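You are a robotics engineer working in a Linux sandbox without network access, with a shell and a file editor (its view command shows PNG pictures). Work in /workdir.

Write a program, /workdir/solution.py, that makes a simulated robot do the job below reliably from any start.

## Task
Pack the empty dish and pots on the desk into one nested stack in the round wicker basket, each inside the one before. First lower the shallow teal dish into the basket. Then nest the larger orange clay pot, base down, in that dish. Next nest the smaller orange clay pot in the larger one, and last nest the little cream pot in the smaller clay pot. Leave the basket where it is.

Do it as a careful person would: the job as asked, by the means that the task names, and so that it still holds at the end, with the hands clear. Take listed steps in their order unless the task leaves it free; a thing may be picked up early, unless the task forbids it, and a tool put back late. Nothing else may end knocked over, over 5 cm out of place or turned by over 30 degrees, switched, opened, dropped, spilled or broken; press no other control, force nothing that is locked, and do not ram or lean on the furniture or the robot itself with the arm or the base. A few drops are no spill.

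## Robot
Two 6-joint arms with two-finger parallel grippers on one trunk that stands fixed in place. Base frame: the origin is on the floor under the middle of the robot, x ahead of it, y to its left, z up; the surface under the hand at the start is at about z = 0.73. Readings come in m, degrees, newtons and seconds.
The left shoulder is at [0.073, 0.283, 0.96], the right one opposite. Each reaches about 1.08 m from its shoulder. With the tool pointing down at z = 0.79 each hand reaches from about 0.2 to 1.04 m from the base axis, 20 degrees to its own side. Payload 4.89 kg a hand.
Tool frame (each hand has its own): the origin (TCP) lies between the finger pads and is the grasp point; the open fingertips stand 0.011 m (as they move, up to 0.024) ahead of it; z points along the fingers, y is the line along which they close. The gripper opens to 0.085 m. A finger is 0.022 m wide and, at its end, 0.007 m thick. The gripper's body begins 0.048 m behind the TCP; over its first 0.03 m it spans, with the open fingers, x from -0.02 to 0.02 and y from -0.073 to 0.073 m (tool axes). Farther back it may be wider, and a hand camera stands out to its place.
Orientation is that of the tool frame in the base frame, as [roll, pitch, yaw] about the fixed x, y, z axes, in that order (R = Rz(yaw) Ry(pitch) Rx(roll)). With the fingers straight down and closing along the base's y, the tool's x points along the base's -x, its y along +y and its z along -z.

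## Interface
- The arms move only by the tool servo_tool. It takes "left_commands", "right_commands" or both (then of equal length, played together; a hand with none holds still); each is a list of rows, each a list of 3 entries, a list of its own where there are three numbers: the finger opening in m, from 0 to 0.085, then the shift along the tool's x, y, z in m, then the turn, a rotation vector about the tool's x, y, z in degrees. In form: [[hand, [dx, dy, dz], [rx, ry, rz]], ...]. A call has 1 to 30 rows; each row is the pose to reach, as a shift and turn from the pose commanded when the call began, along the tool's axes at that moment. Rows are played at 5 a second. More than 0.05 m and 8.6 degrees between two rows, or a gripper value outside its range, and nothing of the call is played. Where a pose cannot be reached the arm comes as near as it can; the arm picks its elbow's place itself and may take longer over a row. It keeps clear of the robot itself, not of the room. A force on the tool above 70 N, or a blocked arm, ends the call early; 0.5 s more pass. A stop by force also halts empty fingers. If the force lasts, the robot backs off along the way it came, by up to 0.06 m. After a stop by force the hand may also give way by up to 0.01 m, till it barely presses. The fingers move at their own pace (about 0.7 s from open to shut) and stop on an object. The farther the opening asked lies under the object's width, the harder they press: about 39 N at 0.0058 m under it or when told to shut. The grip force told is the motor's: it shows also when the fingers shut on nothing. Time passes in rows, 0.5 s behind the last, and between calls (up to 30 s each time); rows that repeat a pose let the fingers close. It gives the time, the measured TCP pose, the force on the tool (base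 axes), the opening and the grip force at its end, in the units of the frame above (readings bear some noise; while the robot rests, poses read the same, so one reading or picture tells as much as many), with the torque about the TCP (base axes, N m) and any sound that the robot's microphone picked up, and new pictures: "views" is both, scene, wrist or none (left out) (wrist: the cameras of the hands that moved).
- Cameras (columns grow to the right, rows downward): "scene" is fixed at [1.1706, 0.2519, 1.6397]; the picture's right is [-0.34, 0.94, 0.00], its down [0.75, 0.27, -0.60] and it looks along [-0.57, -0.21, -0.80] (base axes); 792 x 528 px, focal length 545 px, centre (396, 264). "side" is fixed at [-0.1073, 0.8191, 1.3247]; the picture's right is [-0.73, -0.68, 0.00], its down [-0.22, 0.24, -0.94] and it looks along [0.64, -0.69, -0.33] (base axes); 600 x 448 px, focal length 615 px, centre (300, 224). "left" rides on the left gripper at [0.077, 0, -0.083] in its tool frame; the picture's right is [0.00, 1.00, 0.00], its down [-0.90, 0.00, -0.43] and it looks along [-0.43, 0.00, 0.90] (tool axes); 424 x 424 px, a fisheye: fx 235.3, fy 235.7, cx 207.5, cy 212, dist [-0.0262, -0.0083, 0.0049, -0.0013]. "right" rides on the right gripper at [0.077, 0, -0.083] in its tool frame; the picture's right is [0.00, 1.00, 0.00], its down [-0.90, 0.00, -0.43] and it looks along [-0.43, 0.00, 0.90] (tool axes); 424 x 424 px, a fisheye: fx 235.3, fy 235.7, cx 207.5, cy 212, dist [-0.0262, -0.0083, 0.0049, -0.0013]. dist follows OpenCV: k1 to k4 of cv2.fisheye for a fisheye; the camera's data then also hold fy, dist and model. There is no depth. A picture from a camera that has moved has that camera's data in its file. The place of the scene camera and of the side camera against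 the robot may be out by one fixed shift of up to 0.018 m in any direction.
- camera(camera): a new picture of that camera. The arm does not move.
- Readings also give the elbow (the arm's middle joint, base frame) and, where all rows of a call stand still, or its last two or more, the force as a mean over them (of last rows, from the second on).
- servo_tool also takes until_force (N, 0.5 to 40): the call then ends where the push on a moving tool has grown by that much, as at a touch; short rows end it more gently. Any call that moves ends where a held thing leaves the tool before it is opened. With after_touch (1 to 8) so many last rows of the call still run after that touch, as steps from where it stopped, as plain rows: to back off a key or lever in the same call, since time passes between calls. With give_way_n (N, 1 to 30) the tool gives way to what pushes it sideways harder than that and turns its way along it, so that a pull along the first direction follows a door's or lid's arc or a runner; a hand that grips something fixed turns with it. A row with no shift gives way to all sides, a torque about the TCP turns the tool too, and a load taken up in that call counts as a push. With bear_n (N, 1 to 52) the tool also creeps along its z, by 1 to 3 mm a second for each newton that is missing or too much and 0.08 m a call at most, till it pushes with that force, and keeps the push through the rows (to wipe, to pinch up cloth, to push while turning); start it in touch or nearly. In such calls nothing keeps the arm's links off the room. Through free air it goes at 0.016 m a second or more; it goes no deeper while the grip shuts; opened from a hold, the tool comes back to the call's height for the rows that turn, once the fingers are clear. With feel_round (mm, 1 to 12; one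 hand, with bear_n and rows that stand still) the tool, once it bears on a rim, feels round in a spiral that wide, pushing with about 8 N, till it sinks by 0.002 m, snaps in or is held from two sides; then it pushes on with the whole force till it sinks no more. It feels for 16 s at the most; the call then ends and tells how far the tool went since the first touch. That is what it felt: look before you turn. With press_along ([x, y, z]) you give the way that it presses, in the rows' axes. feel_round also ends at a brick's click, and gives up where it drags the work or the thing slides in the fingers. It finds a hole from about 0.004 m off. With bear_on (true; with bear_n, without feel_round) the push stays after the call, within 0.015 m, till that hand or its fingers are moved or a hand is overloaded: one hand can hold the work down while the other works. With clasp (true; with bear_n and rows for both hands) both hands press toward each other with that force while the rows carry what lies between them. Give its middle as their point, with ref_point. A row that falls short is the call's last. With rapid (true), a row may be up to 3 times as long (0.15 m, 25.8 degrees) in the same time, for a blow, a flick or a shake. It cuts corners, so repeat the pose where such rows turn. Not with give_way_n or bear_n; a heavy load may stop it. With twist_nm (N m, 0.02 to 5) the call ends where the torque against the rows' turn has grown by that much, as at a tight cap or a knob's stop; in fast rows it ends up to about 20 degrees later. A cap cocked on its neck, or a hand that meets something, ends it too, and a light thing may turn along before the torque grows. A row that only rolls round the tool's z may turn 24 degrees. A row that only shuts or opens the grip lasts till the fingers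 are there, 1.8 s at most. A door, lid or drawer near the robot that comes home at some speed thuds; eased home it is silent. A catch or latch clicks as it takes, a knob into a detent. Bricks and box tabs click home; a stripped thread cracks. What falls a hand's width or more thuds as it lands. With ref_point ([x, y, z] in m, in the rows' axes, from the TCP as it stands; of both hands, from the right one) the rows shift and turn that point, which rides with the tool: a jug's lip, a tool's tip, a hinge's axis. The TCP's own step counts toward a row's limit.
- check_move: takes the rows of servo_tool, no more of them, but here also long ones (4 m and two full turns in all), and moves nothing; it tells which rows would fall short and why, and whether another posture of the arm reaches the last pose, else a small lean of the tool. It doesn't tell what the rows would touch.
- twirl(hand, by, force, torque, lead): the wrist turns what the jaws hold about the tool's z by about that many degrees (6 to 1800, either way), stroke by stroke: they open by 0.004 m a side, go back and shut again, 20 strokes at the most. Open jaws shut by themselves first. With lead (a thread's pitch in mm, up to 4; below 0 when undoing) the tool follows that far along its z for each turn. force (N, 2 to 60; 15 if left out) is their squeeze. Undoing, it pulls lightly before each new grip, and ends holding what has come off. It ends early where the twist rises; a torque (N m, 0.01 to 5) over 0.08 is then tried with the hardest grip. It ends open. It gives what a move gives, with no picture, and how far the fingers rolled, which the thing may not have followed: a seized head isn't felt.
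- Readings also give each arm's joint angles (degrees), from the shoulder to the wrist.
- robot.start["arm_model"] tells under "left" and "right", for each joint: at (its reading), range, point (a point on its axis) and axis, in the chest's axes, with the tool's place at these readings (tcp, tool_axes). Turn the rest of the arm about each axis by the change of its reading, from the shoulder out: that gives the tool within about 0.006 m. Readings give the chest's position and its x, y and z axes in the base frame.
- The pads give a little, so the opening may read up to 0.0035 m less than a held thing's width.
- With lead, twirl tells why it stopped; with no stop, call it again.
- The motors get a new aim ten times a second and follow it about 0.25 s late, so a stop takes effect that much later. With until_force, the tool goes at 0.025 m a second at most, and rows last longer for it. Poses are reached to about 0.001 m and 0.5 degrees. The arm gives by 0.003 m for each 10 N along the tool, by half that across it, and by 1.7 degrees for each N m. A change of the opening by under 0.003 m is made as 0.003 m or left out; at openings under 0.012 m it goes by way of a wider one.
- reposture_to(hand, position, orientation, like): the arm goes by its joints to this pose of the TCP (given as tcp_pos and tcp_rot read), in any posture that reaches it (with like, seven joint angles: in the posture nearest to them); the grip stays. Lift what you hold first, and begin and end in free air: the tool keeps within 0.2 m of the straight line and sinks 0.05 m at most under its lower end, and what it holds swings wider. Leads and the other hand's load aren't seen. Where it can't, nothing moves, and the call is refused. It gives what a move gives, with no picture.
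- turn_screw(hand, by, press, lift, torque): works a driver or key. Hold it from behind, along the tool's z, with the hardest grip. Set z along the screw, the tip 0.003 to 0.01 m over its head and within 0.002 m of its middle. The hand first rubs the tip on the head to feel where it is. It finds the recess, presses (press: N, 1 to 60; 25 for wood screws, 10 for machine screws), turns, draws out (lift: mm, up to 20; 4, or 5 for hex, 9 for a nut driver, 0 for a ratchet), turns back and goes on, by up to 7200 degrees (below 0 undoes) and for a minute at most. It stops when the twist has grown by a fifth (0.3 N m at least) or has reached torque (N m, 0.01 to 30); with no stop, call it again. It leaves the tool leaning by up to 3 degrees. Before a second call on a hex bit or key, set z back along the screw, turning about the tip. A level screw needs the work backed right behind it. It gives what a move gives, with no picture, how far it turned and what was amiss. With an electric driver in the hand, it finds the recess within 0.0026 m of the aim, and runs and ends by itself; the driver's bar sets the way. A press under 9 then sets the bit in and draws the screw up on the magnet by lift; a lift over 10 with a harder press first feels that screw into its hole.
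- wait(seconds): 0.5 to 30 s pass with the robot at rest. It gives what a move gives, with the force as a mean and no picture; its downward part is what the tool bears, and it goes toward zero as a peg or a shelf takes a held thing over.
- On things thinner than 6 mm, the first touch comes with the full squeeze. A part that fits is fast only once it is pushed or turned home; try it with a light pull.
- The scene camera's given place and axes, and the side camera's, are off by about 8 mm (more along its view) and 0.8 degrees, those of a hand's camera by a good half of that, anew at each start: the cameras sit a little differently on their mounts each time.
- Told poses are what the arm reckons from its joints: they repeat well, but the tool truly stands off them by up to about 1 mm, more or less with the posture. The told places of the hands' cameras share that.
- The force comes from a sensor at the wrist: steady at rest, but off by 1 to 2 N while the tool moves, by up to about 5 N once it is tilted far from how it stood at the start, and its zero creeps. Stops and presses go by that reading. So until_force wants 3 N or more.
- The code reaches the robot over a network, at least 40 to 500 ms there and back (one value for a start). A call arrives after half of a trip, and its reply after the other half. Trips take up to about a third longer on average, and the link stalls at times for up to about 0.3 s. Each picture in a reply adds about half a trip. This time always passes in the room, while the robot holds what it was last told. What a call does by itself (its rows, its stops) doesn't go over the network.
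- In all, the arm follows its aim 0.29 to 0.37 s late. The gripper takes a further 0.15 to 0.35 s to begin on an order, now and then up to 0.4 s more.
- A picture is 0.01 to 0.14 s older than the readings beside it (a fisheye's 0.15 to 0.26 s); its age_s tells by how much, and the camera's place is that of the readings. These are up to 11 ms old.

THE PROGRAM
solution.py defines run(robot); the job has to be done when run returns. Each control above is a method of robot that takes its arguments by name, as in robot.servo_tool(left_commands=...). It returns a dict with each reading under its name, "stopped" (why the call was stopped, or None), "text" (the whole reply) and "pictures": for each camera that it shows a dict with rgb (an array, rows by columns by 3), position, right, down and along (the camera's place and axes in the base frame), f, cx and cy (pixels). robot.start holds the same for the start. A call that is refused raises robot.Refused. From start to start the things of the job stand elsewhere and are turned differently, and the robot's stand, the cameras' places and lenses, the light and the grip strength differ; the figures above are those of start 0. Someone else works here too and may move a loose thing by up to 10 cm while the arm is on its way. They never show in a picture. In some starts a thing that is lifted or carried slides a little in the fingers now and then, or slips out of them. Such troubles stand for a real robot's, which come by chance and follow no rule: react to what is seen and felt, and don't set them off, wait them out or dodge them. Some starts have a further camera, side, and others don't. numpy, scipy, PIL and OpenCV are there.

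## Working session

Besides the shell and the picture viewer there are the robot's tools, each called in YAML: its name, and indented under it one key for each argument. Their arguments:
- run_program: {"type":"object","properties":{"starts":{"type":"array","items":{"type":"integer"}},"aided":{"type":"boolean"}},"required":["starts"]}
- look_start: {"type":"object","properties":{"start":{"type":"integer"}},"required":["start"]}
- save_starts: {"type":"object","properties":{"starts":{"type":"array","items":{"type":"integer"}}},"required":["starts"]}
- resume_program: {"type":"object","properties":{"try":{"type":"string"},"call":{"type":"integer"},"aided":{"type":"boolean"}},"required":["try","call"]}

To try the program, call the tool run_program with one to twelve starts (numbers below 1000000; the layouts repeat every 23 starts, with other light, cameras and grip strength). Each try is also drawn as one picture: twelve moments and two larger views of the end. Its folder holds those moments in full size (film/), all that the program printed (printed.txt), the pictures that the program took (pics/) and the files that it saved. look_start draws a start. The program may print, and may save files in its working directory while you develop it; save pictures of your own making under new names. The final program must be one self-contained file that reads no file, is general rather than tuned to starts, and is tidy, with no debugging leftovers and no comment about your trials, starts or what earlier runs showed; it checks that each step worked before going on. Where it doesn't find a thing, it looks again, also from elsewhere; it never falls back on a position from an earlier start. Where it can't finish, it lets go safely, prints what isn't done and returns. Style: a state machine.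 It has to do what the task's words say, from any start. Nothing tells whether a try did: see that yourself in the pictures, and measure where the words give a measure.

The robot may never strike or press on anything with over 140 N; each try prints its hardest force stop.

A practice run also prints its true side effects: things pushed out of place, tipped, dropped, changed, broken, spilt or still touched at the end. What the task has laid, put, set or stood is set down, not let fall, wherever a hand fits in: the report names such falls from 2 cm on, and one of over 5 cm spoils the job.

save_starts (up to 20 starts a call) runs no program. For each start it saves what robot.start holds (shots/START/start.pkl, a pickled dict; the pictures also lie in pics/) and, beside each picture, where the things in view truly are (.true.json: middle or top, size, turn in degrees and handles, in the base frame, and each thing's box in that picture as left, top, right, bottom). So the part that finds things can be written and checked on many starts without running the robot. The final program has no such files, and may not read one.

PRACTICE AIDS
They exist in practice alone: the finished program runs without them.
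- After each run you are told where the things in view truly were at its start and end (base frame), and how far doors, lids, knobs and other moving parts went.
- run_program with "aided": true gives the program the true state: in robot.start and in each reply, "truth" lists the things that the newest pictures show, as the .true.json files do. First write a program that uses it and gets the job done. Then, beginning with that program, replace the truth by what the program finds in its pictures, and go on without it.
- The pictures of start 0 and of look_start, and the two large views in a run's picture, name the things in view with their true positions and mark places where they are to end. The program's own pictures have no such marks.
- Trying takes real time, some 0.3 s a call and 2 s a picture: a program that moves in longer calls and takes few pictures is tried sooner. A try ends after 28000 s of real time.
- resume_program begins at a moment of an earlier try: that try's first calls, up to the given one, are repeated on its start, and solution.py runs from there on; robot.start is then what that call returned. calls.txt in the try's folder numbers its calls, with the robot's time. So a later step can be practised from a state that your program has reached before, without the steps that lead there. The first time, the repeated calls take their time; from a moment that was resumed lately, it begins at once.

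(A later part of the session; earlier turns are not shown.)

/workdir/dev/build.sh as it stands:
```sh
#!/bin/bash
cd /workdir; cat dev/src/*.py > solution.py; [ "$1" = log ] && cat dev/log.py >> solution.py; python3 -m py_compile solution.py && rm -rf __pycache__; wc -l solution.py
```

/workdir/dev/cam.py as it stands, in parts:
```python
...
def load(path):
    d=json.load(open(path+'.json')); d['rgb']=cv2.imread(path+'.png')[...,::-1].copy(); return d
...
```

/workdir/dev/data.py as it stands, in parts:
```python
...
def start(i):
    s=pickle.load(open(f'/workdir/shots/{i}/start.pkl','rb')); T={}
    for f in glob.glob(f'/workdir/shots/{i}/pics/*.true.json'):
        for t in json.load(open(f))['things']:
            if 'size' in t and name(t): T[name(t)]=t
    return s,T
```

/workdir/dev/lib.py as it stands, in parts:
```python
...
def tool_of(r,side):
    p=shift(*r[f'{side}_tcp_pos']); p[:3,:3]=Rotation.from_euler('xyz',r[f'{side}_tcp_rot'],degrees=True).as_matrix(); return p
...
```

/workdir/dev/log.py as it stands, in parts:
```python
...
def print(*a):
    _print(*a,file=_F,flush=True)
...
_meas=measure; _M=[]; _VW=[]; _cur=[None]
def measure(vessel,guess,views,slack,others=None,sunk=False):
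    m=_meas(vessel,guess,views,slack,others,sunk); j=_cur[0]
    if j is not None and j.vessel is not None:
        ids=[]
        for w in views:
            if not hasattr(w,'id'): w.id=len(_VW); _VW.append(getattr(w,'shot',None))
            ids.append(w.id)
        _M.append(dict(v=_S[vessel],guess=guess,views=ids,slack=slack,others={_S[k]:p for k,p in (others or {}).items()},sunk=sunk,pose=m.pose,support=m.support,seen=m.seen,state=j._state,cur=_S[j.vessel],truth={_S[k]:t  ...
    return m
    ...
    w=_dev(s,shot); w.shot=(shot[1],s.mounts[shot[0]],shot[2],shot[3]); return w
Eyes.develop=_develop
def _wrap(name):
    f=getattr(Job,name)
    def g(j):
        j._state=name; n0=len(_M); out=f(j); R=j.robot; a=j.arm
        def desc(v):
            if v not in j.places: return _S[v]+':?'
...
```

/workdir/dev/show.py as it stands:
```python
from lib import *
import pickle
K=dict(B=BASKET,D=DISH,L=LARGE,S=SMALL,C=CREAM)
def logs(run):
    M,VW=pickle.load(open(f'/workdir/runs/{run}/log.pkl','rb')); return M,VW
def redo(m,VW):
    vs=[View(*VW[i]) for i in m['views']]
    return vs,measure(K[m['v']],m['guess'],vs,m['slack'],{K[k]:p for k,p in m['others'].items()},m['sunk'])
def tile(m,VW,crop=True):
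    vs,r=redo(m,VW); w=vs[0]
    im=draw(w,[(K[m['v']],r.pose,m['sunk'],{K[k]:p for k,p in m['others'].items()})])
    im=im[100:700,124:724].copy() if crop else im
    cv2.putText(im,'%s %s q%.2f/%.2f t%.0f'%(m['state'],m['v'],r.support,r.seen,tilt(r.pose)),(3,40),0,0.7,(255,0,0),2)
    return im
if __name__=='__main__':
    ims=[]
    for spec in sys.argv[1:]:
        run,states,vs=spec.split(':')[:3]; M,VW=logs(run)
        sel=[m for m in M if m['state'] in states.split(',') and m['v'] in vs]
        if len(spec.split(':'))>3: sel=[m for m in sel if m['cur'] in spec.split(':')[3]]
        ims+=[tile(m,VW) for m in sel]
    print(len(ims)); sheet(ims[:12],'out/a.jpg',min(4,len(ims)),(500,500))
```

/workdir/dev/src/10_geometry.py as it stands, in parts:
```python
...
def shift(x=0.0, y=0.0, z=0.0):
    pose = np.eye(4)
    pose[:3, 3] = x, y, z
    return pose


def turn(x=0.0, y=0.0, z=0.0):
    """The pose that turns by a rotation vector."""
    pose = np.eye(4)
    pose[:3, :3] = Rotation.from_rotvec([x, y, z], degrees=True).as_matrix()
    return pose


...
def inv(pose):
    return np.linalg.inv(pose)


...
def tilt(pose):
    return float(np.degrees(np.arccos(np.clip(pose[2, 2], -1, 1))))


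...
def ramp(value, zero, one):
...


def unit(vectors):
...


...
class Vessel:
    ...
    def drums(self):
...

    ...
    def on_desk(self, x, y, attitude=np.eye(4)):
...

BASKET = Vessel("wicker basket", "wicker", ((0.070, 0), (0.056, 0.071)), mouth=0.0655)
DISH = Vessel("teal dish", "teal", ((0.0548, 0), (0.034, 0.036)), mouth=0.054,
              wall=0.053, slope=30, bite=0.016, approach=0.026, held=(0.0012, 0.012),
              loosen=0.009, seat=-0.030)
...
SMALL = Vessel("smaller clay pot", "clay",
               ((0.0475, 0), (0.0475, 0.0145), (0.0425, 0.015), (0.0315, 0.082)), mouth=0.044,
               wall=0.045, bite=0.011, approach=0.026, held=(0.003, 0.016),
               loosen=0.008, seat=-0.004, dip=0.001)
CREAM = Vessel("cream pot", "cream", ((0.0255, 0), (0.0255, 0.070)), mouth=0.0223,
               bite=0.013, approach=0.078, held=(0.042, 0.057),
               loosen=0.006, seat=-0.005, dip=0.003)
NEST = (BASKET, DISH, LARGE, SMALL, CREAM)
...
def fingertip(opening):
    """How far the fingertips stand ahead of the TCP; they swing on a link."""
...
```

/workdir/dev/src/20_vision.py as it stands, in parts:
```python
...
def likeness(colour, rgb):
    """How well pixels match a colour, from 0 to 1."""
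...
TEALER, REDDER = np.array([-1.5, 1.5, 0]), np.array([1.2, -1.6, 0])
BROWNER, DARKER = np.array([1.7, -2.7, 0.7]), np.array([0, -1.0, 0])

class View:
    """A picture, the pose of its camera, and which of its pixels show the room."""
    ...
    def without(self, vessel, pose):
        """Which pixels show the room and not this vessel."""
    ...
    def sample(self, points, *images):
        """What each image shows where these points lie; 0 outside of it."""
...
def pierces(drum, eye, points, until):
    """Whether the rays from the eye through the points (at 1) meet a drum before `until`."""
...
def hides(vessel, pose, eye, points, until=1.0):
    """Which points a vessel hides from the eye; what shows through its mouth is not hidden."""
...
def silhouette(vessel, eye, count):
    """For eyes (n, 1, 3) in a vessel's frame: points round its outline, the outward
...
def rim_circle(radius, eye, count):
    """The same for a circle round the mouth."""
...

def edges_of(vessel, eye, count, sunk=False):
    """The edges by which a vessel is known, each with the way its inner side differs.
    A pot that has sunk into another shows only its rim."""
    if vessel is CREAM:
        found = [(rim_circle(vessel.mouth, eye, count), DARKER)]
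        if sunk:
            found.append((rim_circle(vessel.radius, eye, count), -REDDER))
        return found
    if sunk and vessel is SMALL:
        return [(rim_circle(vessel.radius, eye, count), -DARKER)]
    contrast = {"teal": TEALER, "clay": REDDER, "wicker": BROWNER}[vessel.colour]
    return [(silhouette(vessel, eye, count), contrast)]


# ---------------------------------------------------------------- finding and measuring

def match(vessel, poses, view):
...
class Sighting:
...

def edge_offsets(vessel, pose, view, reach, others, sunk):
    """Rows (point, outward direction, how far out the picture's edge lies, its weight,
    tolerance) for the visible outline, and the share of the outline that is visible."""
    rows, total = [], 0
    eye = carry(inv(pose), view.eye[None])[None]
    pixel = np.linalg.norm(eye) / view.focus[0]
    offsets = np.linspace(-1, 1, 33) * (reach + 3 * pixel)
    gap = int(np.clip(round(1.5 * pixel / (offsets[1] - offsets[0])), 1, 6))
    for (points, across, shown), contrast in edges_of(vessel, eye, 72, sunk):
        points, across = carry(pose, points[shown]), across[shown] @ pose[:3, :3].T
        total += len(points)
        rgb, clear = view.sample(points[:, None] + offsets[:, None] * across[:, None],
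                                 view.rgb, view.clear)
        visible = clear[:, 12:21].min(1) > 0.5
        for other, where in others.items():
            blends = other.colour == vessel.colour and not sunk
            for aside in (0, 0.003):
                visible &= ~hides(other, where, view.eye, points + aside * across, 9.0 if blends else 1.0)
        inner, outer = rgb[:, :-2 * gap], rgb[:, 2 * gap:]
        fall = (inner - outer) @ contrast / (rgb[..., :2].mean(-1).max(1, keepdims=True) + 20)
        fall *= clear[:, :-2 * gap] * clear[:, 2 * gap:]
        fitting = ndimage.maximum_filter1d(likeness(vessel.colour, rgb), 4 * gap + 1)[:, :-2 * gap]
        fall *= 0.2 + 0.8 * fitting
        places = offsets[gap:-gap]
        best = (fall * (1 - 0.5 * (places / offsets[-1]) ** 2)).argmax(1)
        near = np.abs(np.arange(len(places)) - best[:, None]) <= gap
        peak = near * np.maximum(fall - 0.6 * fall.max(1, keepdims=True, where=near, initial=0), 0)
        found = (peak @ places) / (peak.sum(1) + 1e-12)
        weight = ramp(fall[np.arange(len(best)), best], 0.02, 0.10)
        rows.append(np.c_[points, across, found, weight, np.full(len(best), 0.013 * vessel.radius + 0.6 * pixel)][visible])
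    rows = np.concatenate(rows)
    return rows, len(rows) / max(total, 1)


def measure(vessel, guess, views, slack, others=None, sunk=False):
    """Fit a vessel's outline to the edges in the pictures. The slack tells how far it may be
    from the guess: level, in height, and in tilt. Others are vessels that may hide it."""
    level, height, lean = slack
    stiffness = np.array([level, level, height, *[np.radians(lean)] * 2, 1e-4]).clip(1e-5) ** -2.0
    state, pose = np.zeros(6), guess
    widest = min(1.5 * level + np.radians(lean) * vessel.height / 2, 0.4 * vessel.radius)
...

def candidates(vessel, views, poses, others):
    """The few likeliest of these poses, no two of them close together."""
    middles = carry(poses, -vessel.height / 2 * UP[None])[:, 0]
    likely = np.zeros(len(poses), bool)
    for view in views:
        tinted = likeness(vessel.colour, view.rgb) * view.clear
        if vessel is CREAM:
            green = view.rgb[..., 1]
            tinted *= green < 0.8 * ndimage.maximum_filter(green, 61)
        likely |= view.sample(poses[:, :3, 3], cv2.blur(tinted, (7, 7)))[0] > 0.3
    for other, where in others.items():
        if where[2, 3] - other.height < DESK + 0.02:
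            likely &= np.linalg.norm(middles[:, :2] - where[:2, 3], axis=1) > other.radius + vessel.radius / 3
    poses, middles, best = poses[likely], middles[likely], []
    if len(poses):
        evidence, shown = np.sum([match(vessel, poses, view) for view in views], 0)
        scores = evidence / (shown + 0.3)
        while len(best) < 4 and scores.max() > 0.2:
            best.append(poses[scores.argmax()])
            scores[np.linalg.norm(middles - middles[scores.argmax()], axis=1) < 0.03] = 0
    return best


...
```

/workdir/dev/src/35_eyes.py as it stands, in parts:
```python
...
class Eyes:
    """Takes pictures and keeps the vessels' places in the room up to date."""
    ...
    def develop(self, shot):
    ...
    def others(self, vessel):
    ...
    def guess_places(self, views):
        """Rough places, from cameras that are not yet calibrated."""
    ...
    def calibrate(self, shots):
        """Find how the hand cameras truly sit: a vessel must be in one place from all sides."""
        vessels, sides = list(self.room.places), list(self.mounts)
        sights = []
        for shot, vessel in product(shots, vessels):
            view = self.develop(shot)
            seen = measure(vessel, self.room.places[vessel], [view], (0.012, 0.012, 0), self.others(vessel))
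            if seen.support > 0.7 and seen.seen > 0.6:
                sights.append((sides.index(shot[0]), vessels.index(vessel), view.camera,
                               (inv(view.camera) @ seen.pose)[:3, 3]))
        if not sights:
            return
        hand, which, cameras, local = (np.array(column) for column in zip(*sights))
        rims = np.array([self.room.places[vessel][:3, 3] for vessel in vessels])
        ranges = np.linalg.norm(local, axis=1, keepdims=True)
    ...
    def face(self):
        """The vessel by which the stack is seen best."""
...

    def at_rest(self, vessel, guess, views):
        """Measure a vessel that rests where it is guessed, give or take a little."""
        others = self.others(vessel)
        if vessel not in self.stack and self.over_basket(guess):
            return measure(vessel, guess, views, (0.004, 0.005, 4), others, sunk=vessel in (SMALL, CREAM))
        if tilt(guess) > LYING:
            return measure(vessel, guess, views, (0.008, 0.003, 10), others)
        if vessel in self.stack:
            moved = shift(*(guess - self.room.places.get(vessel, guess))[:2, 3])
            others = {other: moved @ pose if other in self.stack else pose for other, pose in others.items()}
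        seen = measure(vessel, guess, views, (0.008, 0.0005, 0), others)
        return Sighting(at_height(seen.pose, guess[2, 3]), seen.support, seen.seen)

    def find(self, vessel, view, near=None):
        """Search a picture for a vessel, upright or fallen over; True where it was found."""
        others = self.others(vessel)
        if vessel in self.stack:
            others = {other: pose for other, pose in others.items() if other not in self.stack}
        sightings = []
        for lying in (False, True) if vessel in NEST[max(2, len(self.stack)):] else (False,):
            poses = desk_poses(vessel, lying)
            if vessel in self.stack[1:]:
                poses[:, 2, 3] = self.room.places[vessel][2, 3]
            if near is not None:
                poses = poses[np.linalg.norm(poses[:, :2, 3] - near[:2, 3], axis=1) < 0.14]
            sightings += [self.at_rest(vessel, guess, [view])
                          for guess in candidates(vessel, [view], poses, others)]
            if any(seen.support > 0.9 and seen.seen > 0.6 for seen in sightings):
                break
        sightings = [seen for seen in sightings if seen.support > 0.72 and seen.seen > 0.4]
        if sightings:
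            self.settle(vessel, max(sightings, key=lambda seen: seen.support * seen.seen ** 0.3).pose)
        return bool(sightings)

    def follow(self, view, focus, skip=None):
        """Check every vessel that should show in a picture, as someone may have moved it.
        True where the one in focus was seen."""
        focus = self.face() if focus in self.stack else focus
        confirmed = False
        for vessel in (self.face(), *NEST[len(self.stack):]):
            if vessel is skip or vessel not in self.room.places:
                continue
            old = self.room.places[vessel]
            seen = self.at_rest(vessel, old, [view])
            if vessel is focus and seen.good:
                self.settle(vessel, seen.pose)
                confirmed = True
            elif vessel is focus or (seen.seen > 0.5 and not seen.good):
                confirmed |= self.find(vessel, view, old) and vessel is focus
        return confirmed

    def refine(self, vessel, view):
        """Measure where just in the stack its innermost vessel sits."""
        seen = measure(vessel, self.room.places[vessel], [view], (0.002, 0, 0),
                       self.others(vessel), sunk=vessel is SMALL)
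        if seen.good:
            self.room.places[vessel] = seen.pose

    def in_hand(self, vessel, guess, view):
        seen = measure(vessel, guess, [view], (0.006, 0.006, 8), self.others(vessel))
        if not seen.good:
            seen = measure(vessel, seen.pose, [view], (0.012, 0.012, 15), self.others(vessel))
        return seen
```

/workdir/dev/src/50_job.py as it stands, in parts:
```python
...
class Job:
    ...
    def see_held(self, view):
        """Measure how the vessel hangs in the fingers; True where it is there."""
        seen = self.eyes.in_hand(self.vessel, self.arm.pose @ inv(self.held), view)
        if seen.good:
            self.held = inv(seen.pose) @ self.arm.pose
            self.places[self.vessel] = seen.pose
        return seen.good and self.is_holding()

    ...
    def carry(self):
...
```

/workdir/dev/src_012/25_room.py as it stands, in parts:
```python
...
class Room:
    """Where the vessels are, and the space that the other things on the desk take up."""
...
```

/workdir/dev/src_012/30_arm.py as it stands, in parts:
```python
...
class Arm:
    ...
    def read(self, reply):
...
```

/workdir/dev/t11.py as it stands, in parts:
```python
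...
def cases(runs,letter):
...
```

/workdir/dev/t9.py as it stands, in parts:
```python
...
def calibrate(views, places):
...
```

View /workdir/dev/out/a.jpg

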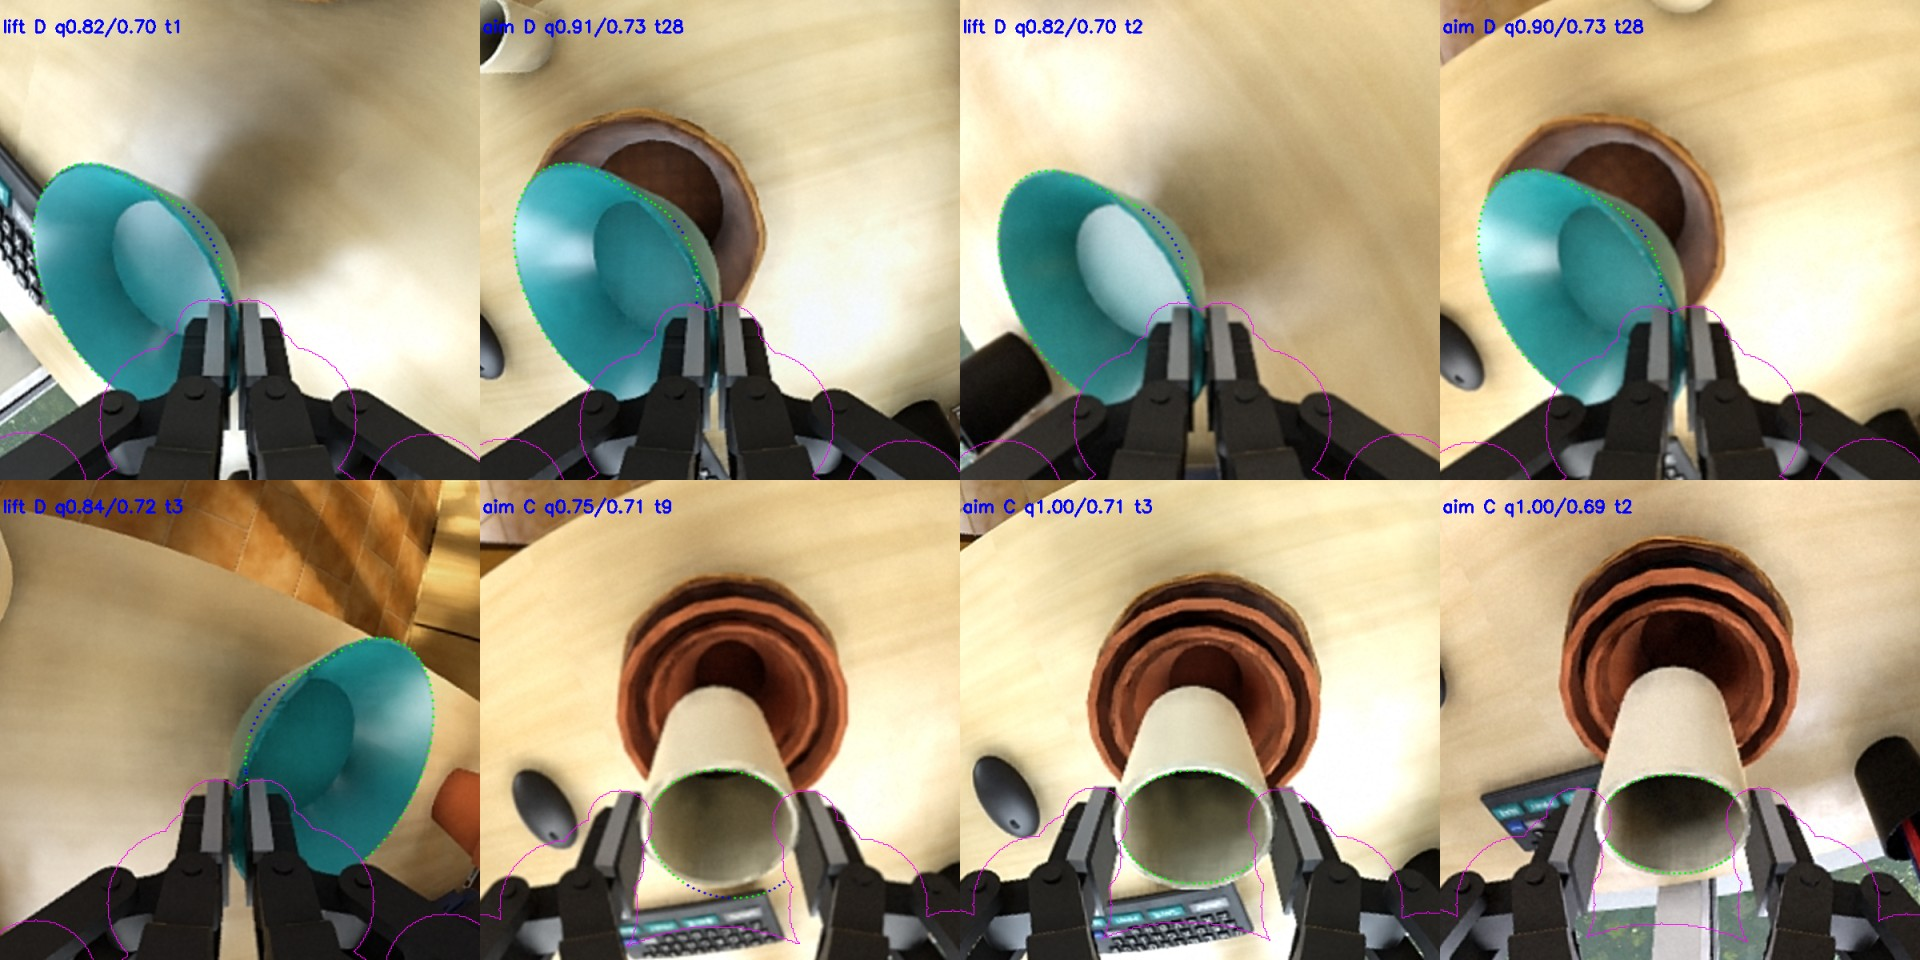

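```bash
cd /workdir/dev && python3 - <<'E'
def sub(path,old,new,count=1):
    s=open(path).read(); assert s.count(old)>=1,(path,old); open(path,'w').write(s.replace(old,new,count))
p='src/20_vision.py'; s=open(p).read()
a=s.index("def edges_of("); b=s.index("# ---------------------------------------------------------------- finding")
s=s[:a]+'''def edges_of(vessel, eye, count, sunk=False):
    """The edges by which a vessel is known, each with the way its inner side differs. The first
    must show, the others may. A pot that has sunk into another shows only its rim."""
    if vessel is CREAM:
        outside = rim_circle(vessel.radius, eye, count) if sunk else silhouette(vessel, eye, count)
        return [(rim_circle(vessel.mouth, eye, count), DARKER), (outside, BLUER)]
    if sunk:
        return [(rim_circle(vessel.radius, eye, count), -DARKER)]
    if vessel is DISH:  # its glossy outside mirrors the desk
        points, across, shown = rim_circle(vessel.radius, eye, count)
        free = ~pierces(vessel.drums[0], eye, points + 0.001 * across, 9.0)
        return [((points, across, shown & free), TEALER), ((points, across, shown & ~free), TEALER)]
    return [(silhouette(vessel, eye, count), REDDER if vessel.colour == "clay" else BROWNER)]


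'''+s[b:]
s=s.replace("BROWNER, DARKER = np.array([1.7, -2.7, 0.7]), np.array([0, -1.0, 0])","BROWNER, BLUER = np.array([1.7, -2.7, 0.7]), np.array([-1.0, 0, 1.0])\nDARKER = np.array([0, -1.0, 0])")
a=s.index("def edge_offsets("); b=s.index("def candidates(")
s=s[:a]+'''def edge_offsets(vessel, pose, view, reach, others, sunk):
    """Rows (point, outward direction, how far out the picture's edge lies, its weight, its
    tolerance, whether it must show) for the visible edges, and the share that is visible."""
    rows, shares = [], []
    eye = carry(inv(pose), view.eye[None])[None]
    pixel = np.linalg.norm(eye) / view.focus[0]
    offsets = np.linspace(-1, 1, 33) * (reach + 3 * pixel)
    gap = int(np.clip(round(1.5 * pixel / (offsets[1] - offsets[0])), 1, 6))
    for (points, across, shown), contrast in edges_of(vessel, eye, 72, sunk):
        points, across = carry(pose, points[shown]), across[shown] @ pose[:3, :3].T
        rgb, clear = view.sample(points[:, None] + offsets[:, None] * across[:, None],
                                 view.rgb, view.clear)
        visible = clear[:, 12:21].min(1) > 0.5
        for other, where in others.items():
            until = 9.0 if other.colour == vessel.colour and not sunk else 1.0
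            for aside in (0, 0.003):
                visible &= ~hides(other, where, view.eye, points + aside * across, until)
        inner, outer = rgb[:, :-2 * gap], rgb[:, 2 * gap:]
        fall = (inner - outer) @ contrast / (rgb[..., :2].mean(-1).max(1, keepdims=True) + 20)
        fall *= clear[:, :-2 * gap] * clear[:, 2 * gap:]
        fitting = ndimage.maximum_filter1d(likeness(vessel.colour, rgb), 4 * gap + 1)[:, :-2 * gap]
        fall *= 0.2 + 0.8 * fitting
        places = offsets[gap:-gap]
        best = (fall * (1 - 0.5 * (places / offsets[-1]) ** 2)).argmax(1)
        near = np.abs(np.arange(len(places)) - best[:, None]) <= gap
        peak = near * np.maximum(fall - 0.6 * fall.max(1, keepdims=True, where=near, initial=0), 0)
        found = (peak @ places) / (peak.sum(1) + 1e-12)
        weight = ramp(fall[np.arange(len(best)), best], 0.02, 0.10)
        traits = np.tile([0.013 * vessel.radius + 0.6 * pixel, not rows], (len(best), 1))
        rows.append(np.c_[points, across, found, weight, traits][visible])
        shares.append(visible.sum() / max(len(visible), 1))
    return np.concatenate(rows), shares[0]


def measure(vessel, guess, view, slack, others, sunk=False, pivot=None):
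    """Fit a vessel's outline to the edges in a picture. The slack tells how far it may be from
    the guess, along and about the axes of a pivot. Others are vessels that may hide it."""
    pivot = shift(*guess[:3, 3]) if pivot is None else pivot
    slack = np.r_[slack[:3], np.radians(slack[3:])].clip(1e-5)
    state, pose, stiffness = np.zeros(6), guess, slack ** -2.0
    widest = min(1.5 * slack[:3].max() + slack[3:].max() * vessel.height / 2, 0.4 * vessel.radius)
    for reach in np.r_[widest, np.geomspace(widest, 0.0015, 5)]:
        rows, seen = edge_offsets(vessel, pose, view, reach, others, sunk)
        points, across = carry(inv(pivot), rows[:, :3]), rows[:, 3:6] @ pivot[:3, :3]
        found, weight, tolerance, due = rows[:, 6:].T
        levers = np.c_[across, np.cross(points - state[:3], across)]
        change = np.zeros(6)
        for spread in np.geomspace(reach, reach / 4, 4):
            trust = weight / (1 + ((found - levers @ change) / (tolerance + spread)) ** 2) ** 2
            trust = trust / (2 * tolerance) ** 2
            normal = levers.T @ (trust[:, None] * levers) + np.diag(stiffness)
            change = np.linalg.solve(normal, levers.T @ (trust * found) - stiffness * state)
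        state = state + change
        pose = pivot @ shift(*state[:3]) @ turn(*np.degrees(state[3:])) @ inv(pivot) @ guess
    agree = weight * (np.abs(found - levers @ change) < 1.8 * tolerance)
    return Sighting(pose, agree @ due / max(due.sum(), 1), seen)


'''+s[b:]
open(p,'w').write(s)
p='src/35_eyes.py'
sub(p,"seen = measure(vessel, self.room.places[vessel], [view], (0.012, 0.012, 0), self.others(vessel))","seen = measure(vessel, self.room.places[vessel], view, (0.012, 0.012, 0.012, 0, 0, 0),\n                           self.others(vessel))")
sub(p,"def at_rest(self, vessel, guess, views):","def at_rest(self, vessel, guess, view):")
sub(p,"return measure(vessel, guess, views, (0.004, 0.005, 4), others, sunk=vessel in (SMALL, CREAM))","return measure(vessel, guess, view, (0.004, 0.004, 0.005, 4, 4, 0), others,\n                           sunk=vessel in (SMALL, CREAM))")
sub(p,"measure(vessel, guess, views, (0.008, 0.003, 10), others)","measure(vessel, guess, view, (0.008, 0.008, 0.0005, 0, 0, 10), others)")
sub(p,"measure(vessel, guess, views, (0.008, 0.0005, 0), others)","measure(vessel, guess, view, (0.008, 0.008, 0.0005, 0, 0, 0), others)")
sub(p,"self.at_rest(vessel, guess, [view])","self.at_rest(vessel, guess, view)")
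sub(p,"self.at_rest(vessel, old, [view])","self.at_rest(vessel, old, view)")
sub(p,"[view], (0.002, 0, 0),","view, (0.002, 0.002, 0, 0, 0, 0),")
s=open(p).read(); a=s.index("    def in_hand(")
s=s[:a]+'''    def in_hand(self, vessel, guess, view, arm):
        """Measure a held vessel. The pads leave it little play but to slide and swing between them."""
        pads = arm.pose @ shift(z=fingertip(arm.opening) - vessel.bite / 2)
        play = np.array([0.002, 0.0005, 0.002, 2, 5, 1])
        seen = measure(vessel, guess, view, play, self.others(vessel), pivot=pads)
        if seen.support < 0.9:
            swung = [measure(vessel, pads @ turn(y=swing) @ inv(pads) @ guess, view, 2 * play,
                             self.others(vessel), pivot=pads) for swing in (-24, -12, 0, 12, 24)]
            seen = max(seen, *swung, key=lambda other: other.support + 0.1 * (other is seen))
        return seen


'''
open(p,'w').write(s)
sub('src/50_job.py',"self.arm.pose @ inv(self.held), view)","self.arm.pose @ inv(self.held), view, self.arm)")
sub('src/50_job.py',"at_rest(vessel, guess, [view])","at_rest(vessel, guess, view)")
p='log.py'
sub(p,"def measure(vessel,guess,views,slack,others=None,sunk=False):\n    m=_meas(vessel,guess,views,slack,others,sunk); j=_cur[0]","def measure(vessel,guess,view,slack,others,sunk=False,pivot=None):\n    m=_meas(vessel,guess,view,slack,others,sunk,pivot); j=_cur[0]; views=[view]")
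sub(p,"sunk=sunk,pose","sunk=sunk,pivot=pivot,pose")
sub('show.py',"measure(K[m['v']],m['guess'],vs,m['slack'],{K[k]:p for k,p in m['others'].items()},m['sunk'])","measure(K[m['v']],m['guess'],vs[0],m['slack'],{K[k]:p for k,p in m['others'].items()},m['sunk'],m.get('pivot'))")
E
cat > t13.py <<'E'
from show import *
import lib,types,glob,os
G=lib.__dict__
def chains(runs):
    for run in runs:
        M,VW=logs(run); seen=set(); cur=None
        for m in M:
            if m['state'] in('lift','aim') and m['v']==m['cur'] and m['views'][0] not in seen:
                seen.add(m['views'][0]); yield run,m,VW[m['views'][0]]
def evaluate(runs,letters,verbose=False):
    out={}
    for run,m,shot in chains(runs):
        if m['v'] not in letters: continue
        v=K[m['v']]; view=View(*shot); arm=types.SimpleNamespace(pose=shot[2],opening=shot[3])
        room=Room(); room.places.update({K[k]:p for k,p in m['others'].items()}); eyes=Eyes(None,room,[BASKET])
        if m['state']=='lift': held=inv(m['guess'])@arm.pose
        r=eyes.in_hand(v,arm.pose@inv(held),view,arm)
        if r.good: held=inv(r.pose)@arm.pose
        T=m['truth'][m['v']]; e=((r.pose@shift(z=-v.height/2))[:3,3]-T['centre'])*1000
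        out.setdefault(m['v'],[]).append((np.linalg.norm(e),e[2],r.support,tilt(r.pose)-T['tilt'],r.seen))
        if np.linalg.norm(e)>4.5 or r.support<0.8 or verbose: print(run,m['state'],m['v'],e.round(),'q%.2f/%.2f t%.0f/%s'%(r.support,r.seen,tilt(r.pose),T['tilt']))
    for k,a in out.items():
        a=np.array(a); print(k,len(a),'err med %.1f max %.1f zbias %.1f q %.2f/%.2f tilt %.1f seen %.2f'%(np.median(a[:,0]),a[:,0].max(),a[:,1].mean(),a[:,2].mean(),a[:,2].min(),np.abs(a[:,3]).max(),a[:,4].min()))
def runs_of(*ps): return [os.path.basename(d) for p in ps for d in sorted(glob.glob(f'/workdir/runs/{p}_*'))]
if __name__=='__main__': evaluate(runs_of(*sys.argv[2:]),sys.argv[1])
E
python3 t13.py DLSC 012 013
```

```text
013_start0 lift C [1. 1. 1.] q0.78/0.74 t2/0
D 26 err med 2.2 max 3.6 zbias -1.1 q 0.99/0.92 tilt 1.5 seen 0.61
L 23 err med 1.8 max 2.9 zbias 0.8 q 0.94/0.84 tilt 1.5 seen 0.72
S 23 err med 2.9 max 4.2 zbias -0.2 q 0.95/0.87 tilt 2.0 seen 0.31
C 24 err med 2.1 max 3.9 zbias 1.2 q 0.94/0.78 tilt 4.2 seen 0.68
```

```bash
cd /workdir/dev && cat t9.py | head -20; ls ../runs/009_start6 ../runs/010_start33; cat > t14.py <<'E'
from t13 import *
def rest(runs,letters):
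    out={}
    for run in runs:
        M,VW=logs(run); seen=set()
        for m in M:
            key=(m['views'][0],m['v'])
            if key in seen or m['v'] not in letters or m['v'] not in m['truth']: continue
            if m['state'] in('lift','aim') and m['v']==m['cur']: continue
            seen.add(key); v=K[m['v']]; T=m['truth'][m['v']]
            if np.linalg.norm(m['guess'][:2,3]-T['centre'][:2])>0.012: continue
            view=View(*VW[m['views'][0]]); room=Room(); room.places.update({K[k]:p for k,p in m['others'].items()})
            n=NEST.index(K[m['cur']]); stack=list(NEST[:n]); eyes=Eyes(None,room,stack); room.places[v]=m['guess']
            if m['state']=='aim': view.clear=view.without(K[m['cur']],room.places[K[m['cur']]])
            if v in stack and v is not eyes.face():
                r=G['measure'](v,m['guess'],view,(0.002,0.002,0,0,0,0),eyes.others(v),sunk=v is SMALL); kind='refine'
            else: r=eyes.at_rest(v,m['guess'],view); kind=m['state'] if v is K[m['cur']] or (m['state'] in('aim','check') and v in stack) else 'side'
            if kind=='side' and r.seen<0.5: continue
            e=((r.pose@shift(z=-v.height/2))[:3,3]-T['centre'])*1000
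            out.setdefault((m['v'],kind),[]).append((np.linalg.norm(e),r.support,r.seen))
            if (kind!='side' and np.linalg.norm(e)>6) or r.support<0.7 or r.seen<0.3: print(run,m['state'],m['cur'],m['v'],kind,e.round(),'q%.2f/%.2f t%.0f/%s'%(r.support,r.seen,tilt(r.pose),T['tilt']))
    for k,a in sorted(out.items()):
        a=np.array(a); print(k,len(a),'err med %.1f max %.1f q %.2f/%.2f seen %.2f'%(np.median(a[:,0]),a[:,0].max(),a[:,1].mean(),a[:,1].min(),a[:,2].min()))
if __name__=='__main__': rest(runs_of(*sys.argv[2:]),sys.argv[1])
E
python3 t14.py BDLSC 012 013
```

```text
from lib import *
import pickle,time
def calibrate(views, places):
    rows=[]
    for j,(side,view) in enumerate(views):
        for k,(v,pose) in enumerate(places.items()):
            others={u:p for u,p in places.items() if u is not v}
            m=measure(v,pose,[view],(0.012,0.012,0.05),others)
            if m.support>0.7 and m.seen>0.6:
                rows.append((side,k,view.camera,carry(inv(view.camera),m.pose[None,:3,3])[0],v,j))
    P0=np.array([p[:3,3] for p in places.values()])
    def mount(x): return shift(*x[:3])@turn(*x[3:])
    def res(x):
        M={'left':mount(x[:6]),'right':mount(x[6:12])}; P=P0+x[12:].reshape(-1,3); out=[]
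        for side,k,cam,q,v,j in rows:
            e=carry(inv(cam@M[side]),P[k][None])[0]-q; d=np.linalg.norm(q); along=e@q/d
            out+=list((e-along*q/d)/(0.0003+0.001*d))+[along/(0.1*d)]
        return np.r_[out,x[:12]/np.tile([0.004]*3+[0.4]*3,2),x[14::3]/0.001]
    r=least_squares(res,np.zeros(12+P0.size),loss='soft_l1',x_scale='jac')
    e=res(r.x)[:4*len(rows)].reshape(-1,4)
../runs/009_start6:
calls.txt
film
film.png
pics
printed.txt
shots.pkl
solution.py

../runs/010_start33:
calls.txt
film
film.png
pics
printed.txt
shots.pkl
solution.py
012_start1 aim D B aim [ 8. -6. -1.] q0.78/0.71 t0/0
012_start4 approach L C side [1. 2. 0.] q0.54/1.00 t0/0
012_start4 approach L C side [2. 3. 0.] q0.48/1.00 t0/0
013_start0 aim L B aim [-2.  6. -1.] q1.00/0.53 t0/0
013_start3 aim C L aim [-5.  6.  1.] q0.95/0.68 t1/3
('B', 'aim') 27 err med 4.0 max 9.7 q 0.98/0.78 seen 0.50
('B', 'check') 22 err med 2.8 max 5.7 q 0.96/0.83 seen 0.50
('B', 'side') 19 err med 3.0 max 6.4 q 0.94/0.80 seen 0.50
('C', 'approach') 24 err med 0.9 max 2.3 q 0.99/0.93 seen 1.00
('C', 'check') 11 err med 1.2 max 4.1 q 1.00/1.00 seen 1.00
('C', 'lost') 1 err med 0.3 max 0.3 q 1.00/1.00 seen 1.00
('C', 'side') 67 err med 1.3 max 3.0 q 0.98/0.48 seen 0.50
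('D', 'approach') 24 err med 1.3 max 2.5 q 1.00/1.00 seen 0.81
('D', 'check') 11 err med 2.6 max 4.1 q 1.00/1.00 seen 0.94
('D', 'refine') 12 err med 2.6 max 3.1 q 1.00/1.00 seen 0.53
('L', 'aim') 24 err med 1.7 max 8.1 q 0.99/0.93 seen 0.59
('L', 'approach') 22 err med 1.6 max 2.0 q 0.96/0.87 seen 0.87
('L', 'check') 33 err med 1.6 max 3.7 q 0.99/0.91 seen 0.87
('L', 'side') 15 err med 1.8 max 2.4 q 0.97/0.90 seen 0.50
('S', 'approach') 26 err med 1.8 max 3.4 q 1.00/1.00 seen 0.83
('S', 'check') 11 err med 2.5 max 5.2 q 1.00/0.98 seen 0.86
('S', 'refine') 13 err med 2.2 max 3.3 q 0.99/0.94 seen 0.54
('S', 'side') 32 err med 2.7 max 6.3 q 1.00/0.95 seen 0.51
```

```bash
cd /workdir/dev && cat > t15.py <<'E'
from t13 import *
from t11 import cases
C=cases(runs_of('012','013'),'B'); print(len(C))
for outline in [((0.070,0),(0.056,0.071)),((0.072,0),(0.056,0.071)),((0.070,0),(0.060,0.071)),((0.071,0),(0.059,0.071)),((0.069,0),(0.069,0.025),(0.069,0.0251),(0.058,0.071)),((0.069,0),(0.071,0.01),(0.071,0.0101),(0.058,0.071)),((0.069,0),(0.062,0.071)),((0.070,0),(0.063,0.071))]:
    v=Vessel('b','wicker',outline,0.0655); E=[];Q=[];R=[];A=[]
    for run,m,vs in C:
        t=np.array(m['truth']['B']['centre']); o={K[k]:p for k,p in m['others'].items()}
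        if m['state']=='aim': vs[0].clear=vs[0].without(K[m['cur']],o[K[m['cur']]])
        r=G['measure'](v,v.on_desk(*t[:2]),vs[0],(0.008,0.008,0.0005,0,0,0),o)
        e=(r.pose[:2,3]-t[:2])*1000; E.append(np.linalg.norm(e)); Q.append(r.support); R.append(e@unit(vs[0].eye[:2]-t[:2])); A.append(m['state']=='aim' and m['cur']=='D')
    E,R,A=map(np.array,(E,R,A))
    print(outline,'med %.1f p90 %.1f max %.1f q %.2f toward %.1f | aimD med %.1f max %.1f toward %.1f'%(np.median(E),np.percentile(E,90),E.max(),np.mean(Q),R.mean(),np.median(E[A]),E[A].max(),R[A].mean()))
E
python3 t15.py
```

```text
75
((0.07, 0), (0.056, 0.071)) med 3.4 p90 5.3 max 6.5 q 0.96 toward 2.0 | aimD med 3.9 max 5.3 toward 3.8
((0.072, 0), (0.056, 0.071)) med 2.0 p90 3.6 max 6.2 q 0.96 toward 1.0 | aimD med 1.6 max 3.3 toward 1.5
((0.07, 0), (0.06, 0.071)) med 3.6 p90 6.4 max 9.5 q 0.95 toward 0.4 | aimD med 3.8 max 5.3 toward 3.6
((0.071, 0), (0.059, 0.071)) med 2.6 p90 5.1 max 8.7 q 0.97 toward 0.4 | aimD med 2.7 max 4.2 toward 2.5
((0.069, 0), (0.069, 0.025), (0.069, 0.0251), (0.058, 0.071)) med 3.0 p90 5.1 max 8.1 q 0.91 toward 0.3 | aimD med 3.5 max 5.6 toward 3.1
((0.069, 0), (0.071, 0.01), (0.071, 0.0101), (0.058, 0.071)) med 2.3 p90 4.9 max 8.2 q 0.94 toward 0.1 | aimD med 2.3 max 4.0 toward 2.0
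((0.069, 0), (0.062, 0.071)) med 4.7 p90 8.3 max 11.5 q 0.90 toward 0.1 | aimD med 5.0 max 6.5 toward 4.5
((0.07, 0), (0.063, 0.071)) med 3.8 p90 9.1 max 12.6 q 0.91 toward -0.7 | aimD med 3.8 max 5.3 toward 3.4
```

```bash
cd /workdir/dev && sed -i 's/^for outline in .*/for outline in [((0.072,0),(0.056,0.071)),((0.073,0),(0.056,0.071)),((0.0725,0),(0.057,0.071)),((0.074,0),(0.055,0.071))]:/' t15.py && python3 t15.py
cat > t16.py <<'E'
# survey offline
from t13 import *
import time
def survey(shots,T):
    room=Room(); eyes=Eyes(None,room,[BASKET]); t=time.time()
    eyes.guess_places([eyes.develop(s) for s in shots]); eyes.calibrate(shots)
    return room,eyes,time.time()-t
if __name__=='__main__':
    for f in sorted(glob.glob('/workdir/runs/0*/shots.pkl')):
        d=pickle.load(open(f,'rb')); print(f,type(d),len(d),type(d[0]),len(d[0]) if hasattr(d[0],'__len__') else ''); break
E
python3 t16.py; sed -n 20,45p t9.py
```

```text
75
((0.072, 0), (0.056, 0.071)) med 2.0 p90 3.6 max 6.2 q 0.96 toward 1.0 | aimD med 1.6 max 3.3 toward 1.5
((0.073, 0), (0.056, 0.071)) med 1.8 p90 3.7 max 5.9 q 0.95 toward 0.1 | aimD med 1.2 max 2.5 toward 0.4
((0.0725, 0), (0.057, 0.071)) med 1.7 p90 3.4 max 6.8 q 0.96 toward 0.2 | aimD med 1.2 max 2.7 toward 0.9
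((0.074, 0), (0.055, 0.071)) med 1.9 p90 4.0 max 7.1 q 0.92 toward -0.3 | aimD med 1.6 max 2.6 toward -1.0
/workdir/runs/009_start16/shots.pkl <class 'tuple'> 2 <class 'dict'> 24
    e=res(r.x)[:4*len(rows)].reshape(-1,4)
    print(len(rows),'rms lat',np.sqrt((e[:,:3]**2).sum(1).mean()/2).round(2),'depth%',[(10*np.mean([x[3] for x,rw in zip(e,rows) if rw[4] is v])).round(2).item() for v in places], 'sd',np.sqrt(np.diag(np.linalg.inv(r.jac.T@r.jac)))[:6]*[1e3,1e3,1e3,1,1,1])
    return {'left':r.x[:6],'right':r.x[6:12]},P0+r.x[12:].reshape(-1,3)
for d,i in (('009',22),('010',22),('009',6),('009',16),('009',33),('010',33)):
    s,shots=pickle.load(open(f'../runs/{d}_start{i}/shots.pkl','rb'))[:2]; _,T=start(i); t=time.time()
    shots=[('left',s),('right',s)]+shots
    views=[(n,View(r['pictures'][n],np.eye(4),tool_of(r,n),r[n+'_gripper_width'])) for n,r in shots]
    places={V[n]:V[n].on_desk(*T[n]['centre'][:2]) for n in ('dish','large','small','basket','cream')}
    M,P=calibrate(views,places)
    print(i,'mount',M['left']*[1e3,1e3,1e3,1,1,1],M['right']*[1e3,1e3,1e3,1,1,1],'%.1fs'%(time.time()-t))
    print(((P-np.array([[*T[n]['centre'][:2],0.73+V[n].height] for n in ('dish','large','small','basket','cream')]))*1000).round(1).tolist(), s['chest position'],s['chest axes'][0])
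print({k:v for k,v in s['pictures']['left'].items() if k!='rgb'})
```

```bash
cd /workdir/dev && sed -i 's/((0.070, 0), (0.056, 0.071))/((0.0725, 0), (0.057, 0.071))/' src/10_geometry.py && python3 - <<'E'
s=open('log.py').read()
s=s.replace("Eyes.develop=_develop\n","Eyes.develop=_develop\n_cal=Eyes.calibrate\ndef _calibrate(s,shots):\n    _pk.dump((shots,{_S[k]:t for k,t in _cur[0].robot.T.items()}),open('survey.pkl','wb')); _cal(s,shots)\nEyes.calibrate=_calibrate\n")
open('log.py','w').write(s)
E
cat > t16.py <<'E'
# survey offline
from t13 import *
import time
def survey(name,shots,T):
    room=Room(); eyes=Eyes(None,room,[BASKET]); t=time.time()
    eyes.guess_places([eyes.develop(s) for s in shots]); eyes.calibrate(shots)
    print(name,' '.join('%s%s'%(k,((room.places[v][:2,3]-T[k]['centre'][:2])*1000).round().astype(int).tolist() if v in room.places else '?') for k,v in K.items()),'%.1fs'%(time.time()-t))
    return room,eyes
if __name__=='__main__':
    for d,i in (('010',22),('009',6),('009',16),('010',33)):
        s,shots=pickle.load(open(f'../runs/{d}_start{i}/shots.pkl','rb'))[:2]; _,T=start(i)
        shots=[(n,r['pictures'][n],tool_of(r,n),r[n+'_gripper_width']) for n,r in [('left',s),('right',s)]+shots]
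        survey(i,shots,{k:T[n] for k,n in zip('BDLSC',V)})
    for r in runs_of(*sys.argv[1:]): survey(r,*pickle.load(open(f'../runs/{r}/survey.pkl','rb')))
E
python3 t16.py; cd .. && dev/build.sh log
```

```text
22 B[0, -1] D[1, -1] L[0, -1] S[2, -1] C[2, -1] 5.3s
6 B[-1, 0] D[-1, -1] L[0, -1] S[-1, -1] C[0, -1] 5.2s
16 B[1, -1] D[0, -1] L[0, -1] S[0, -1] C[1, -1] 4.6s
33 B[2, -2] D[3, -3] L[1, -1] S[3, -2] C[3, -2] 3.8s
1275 solution.py
```

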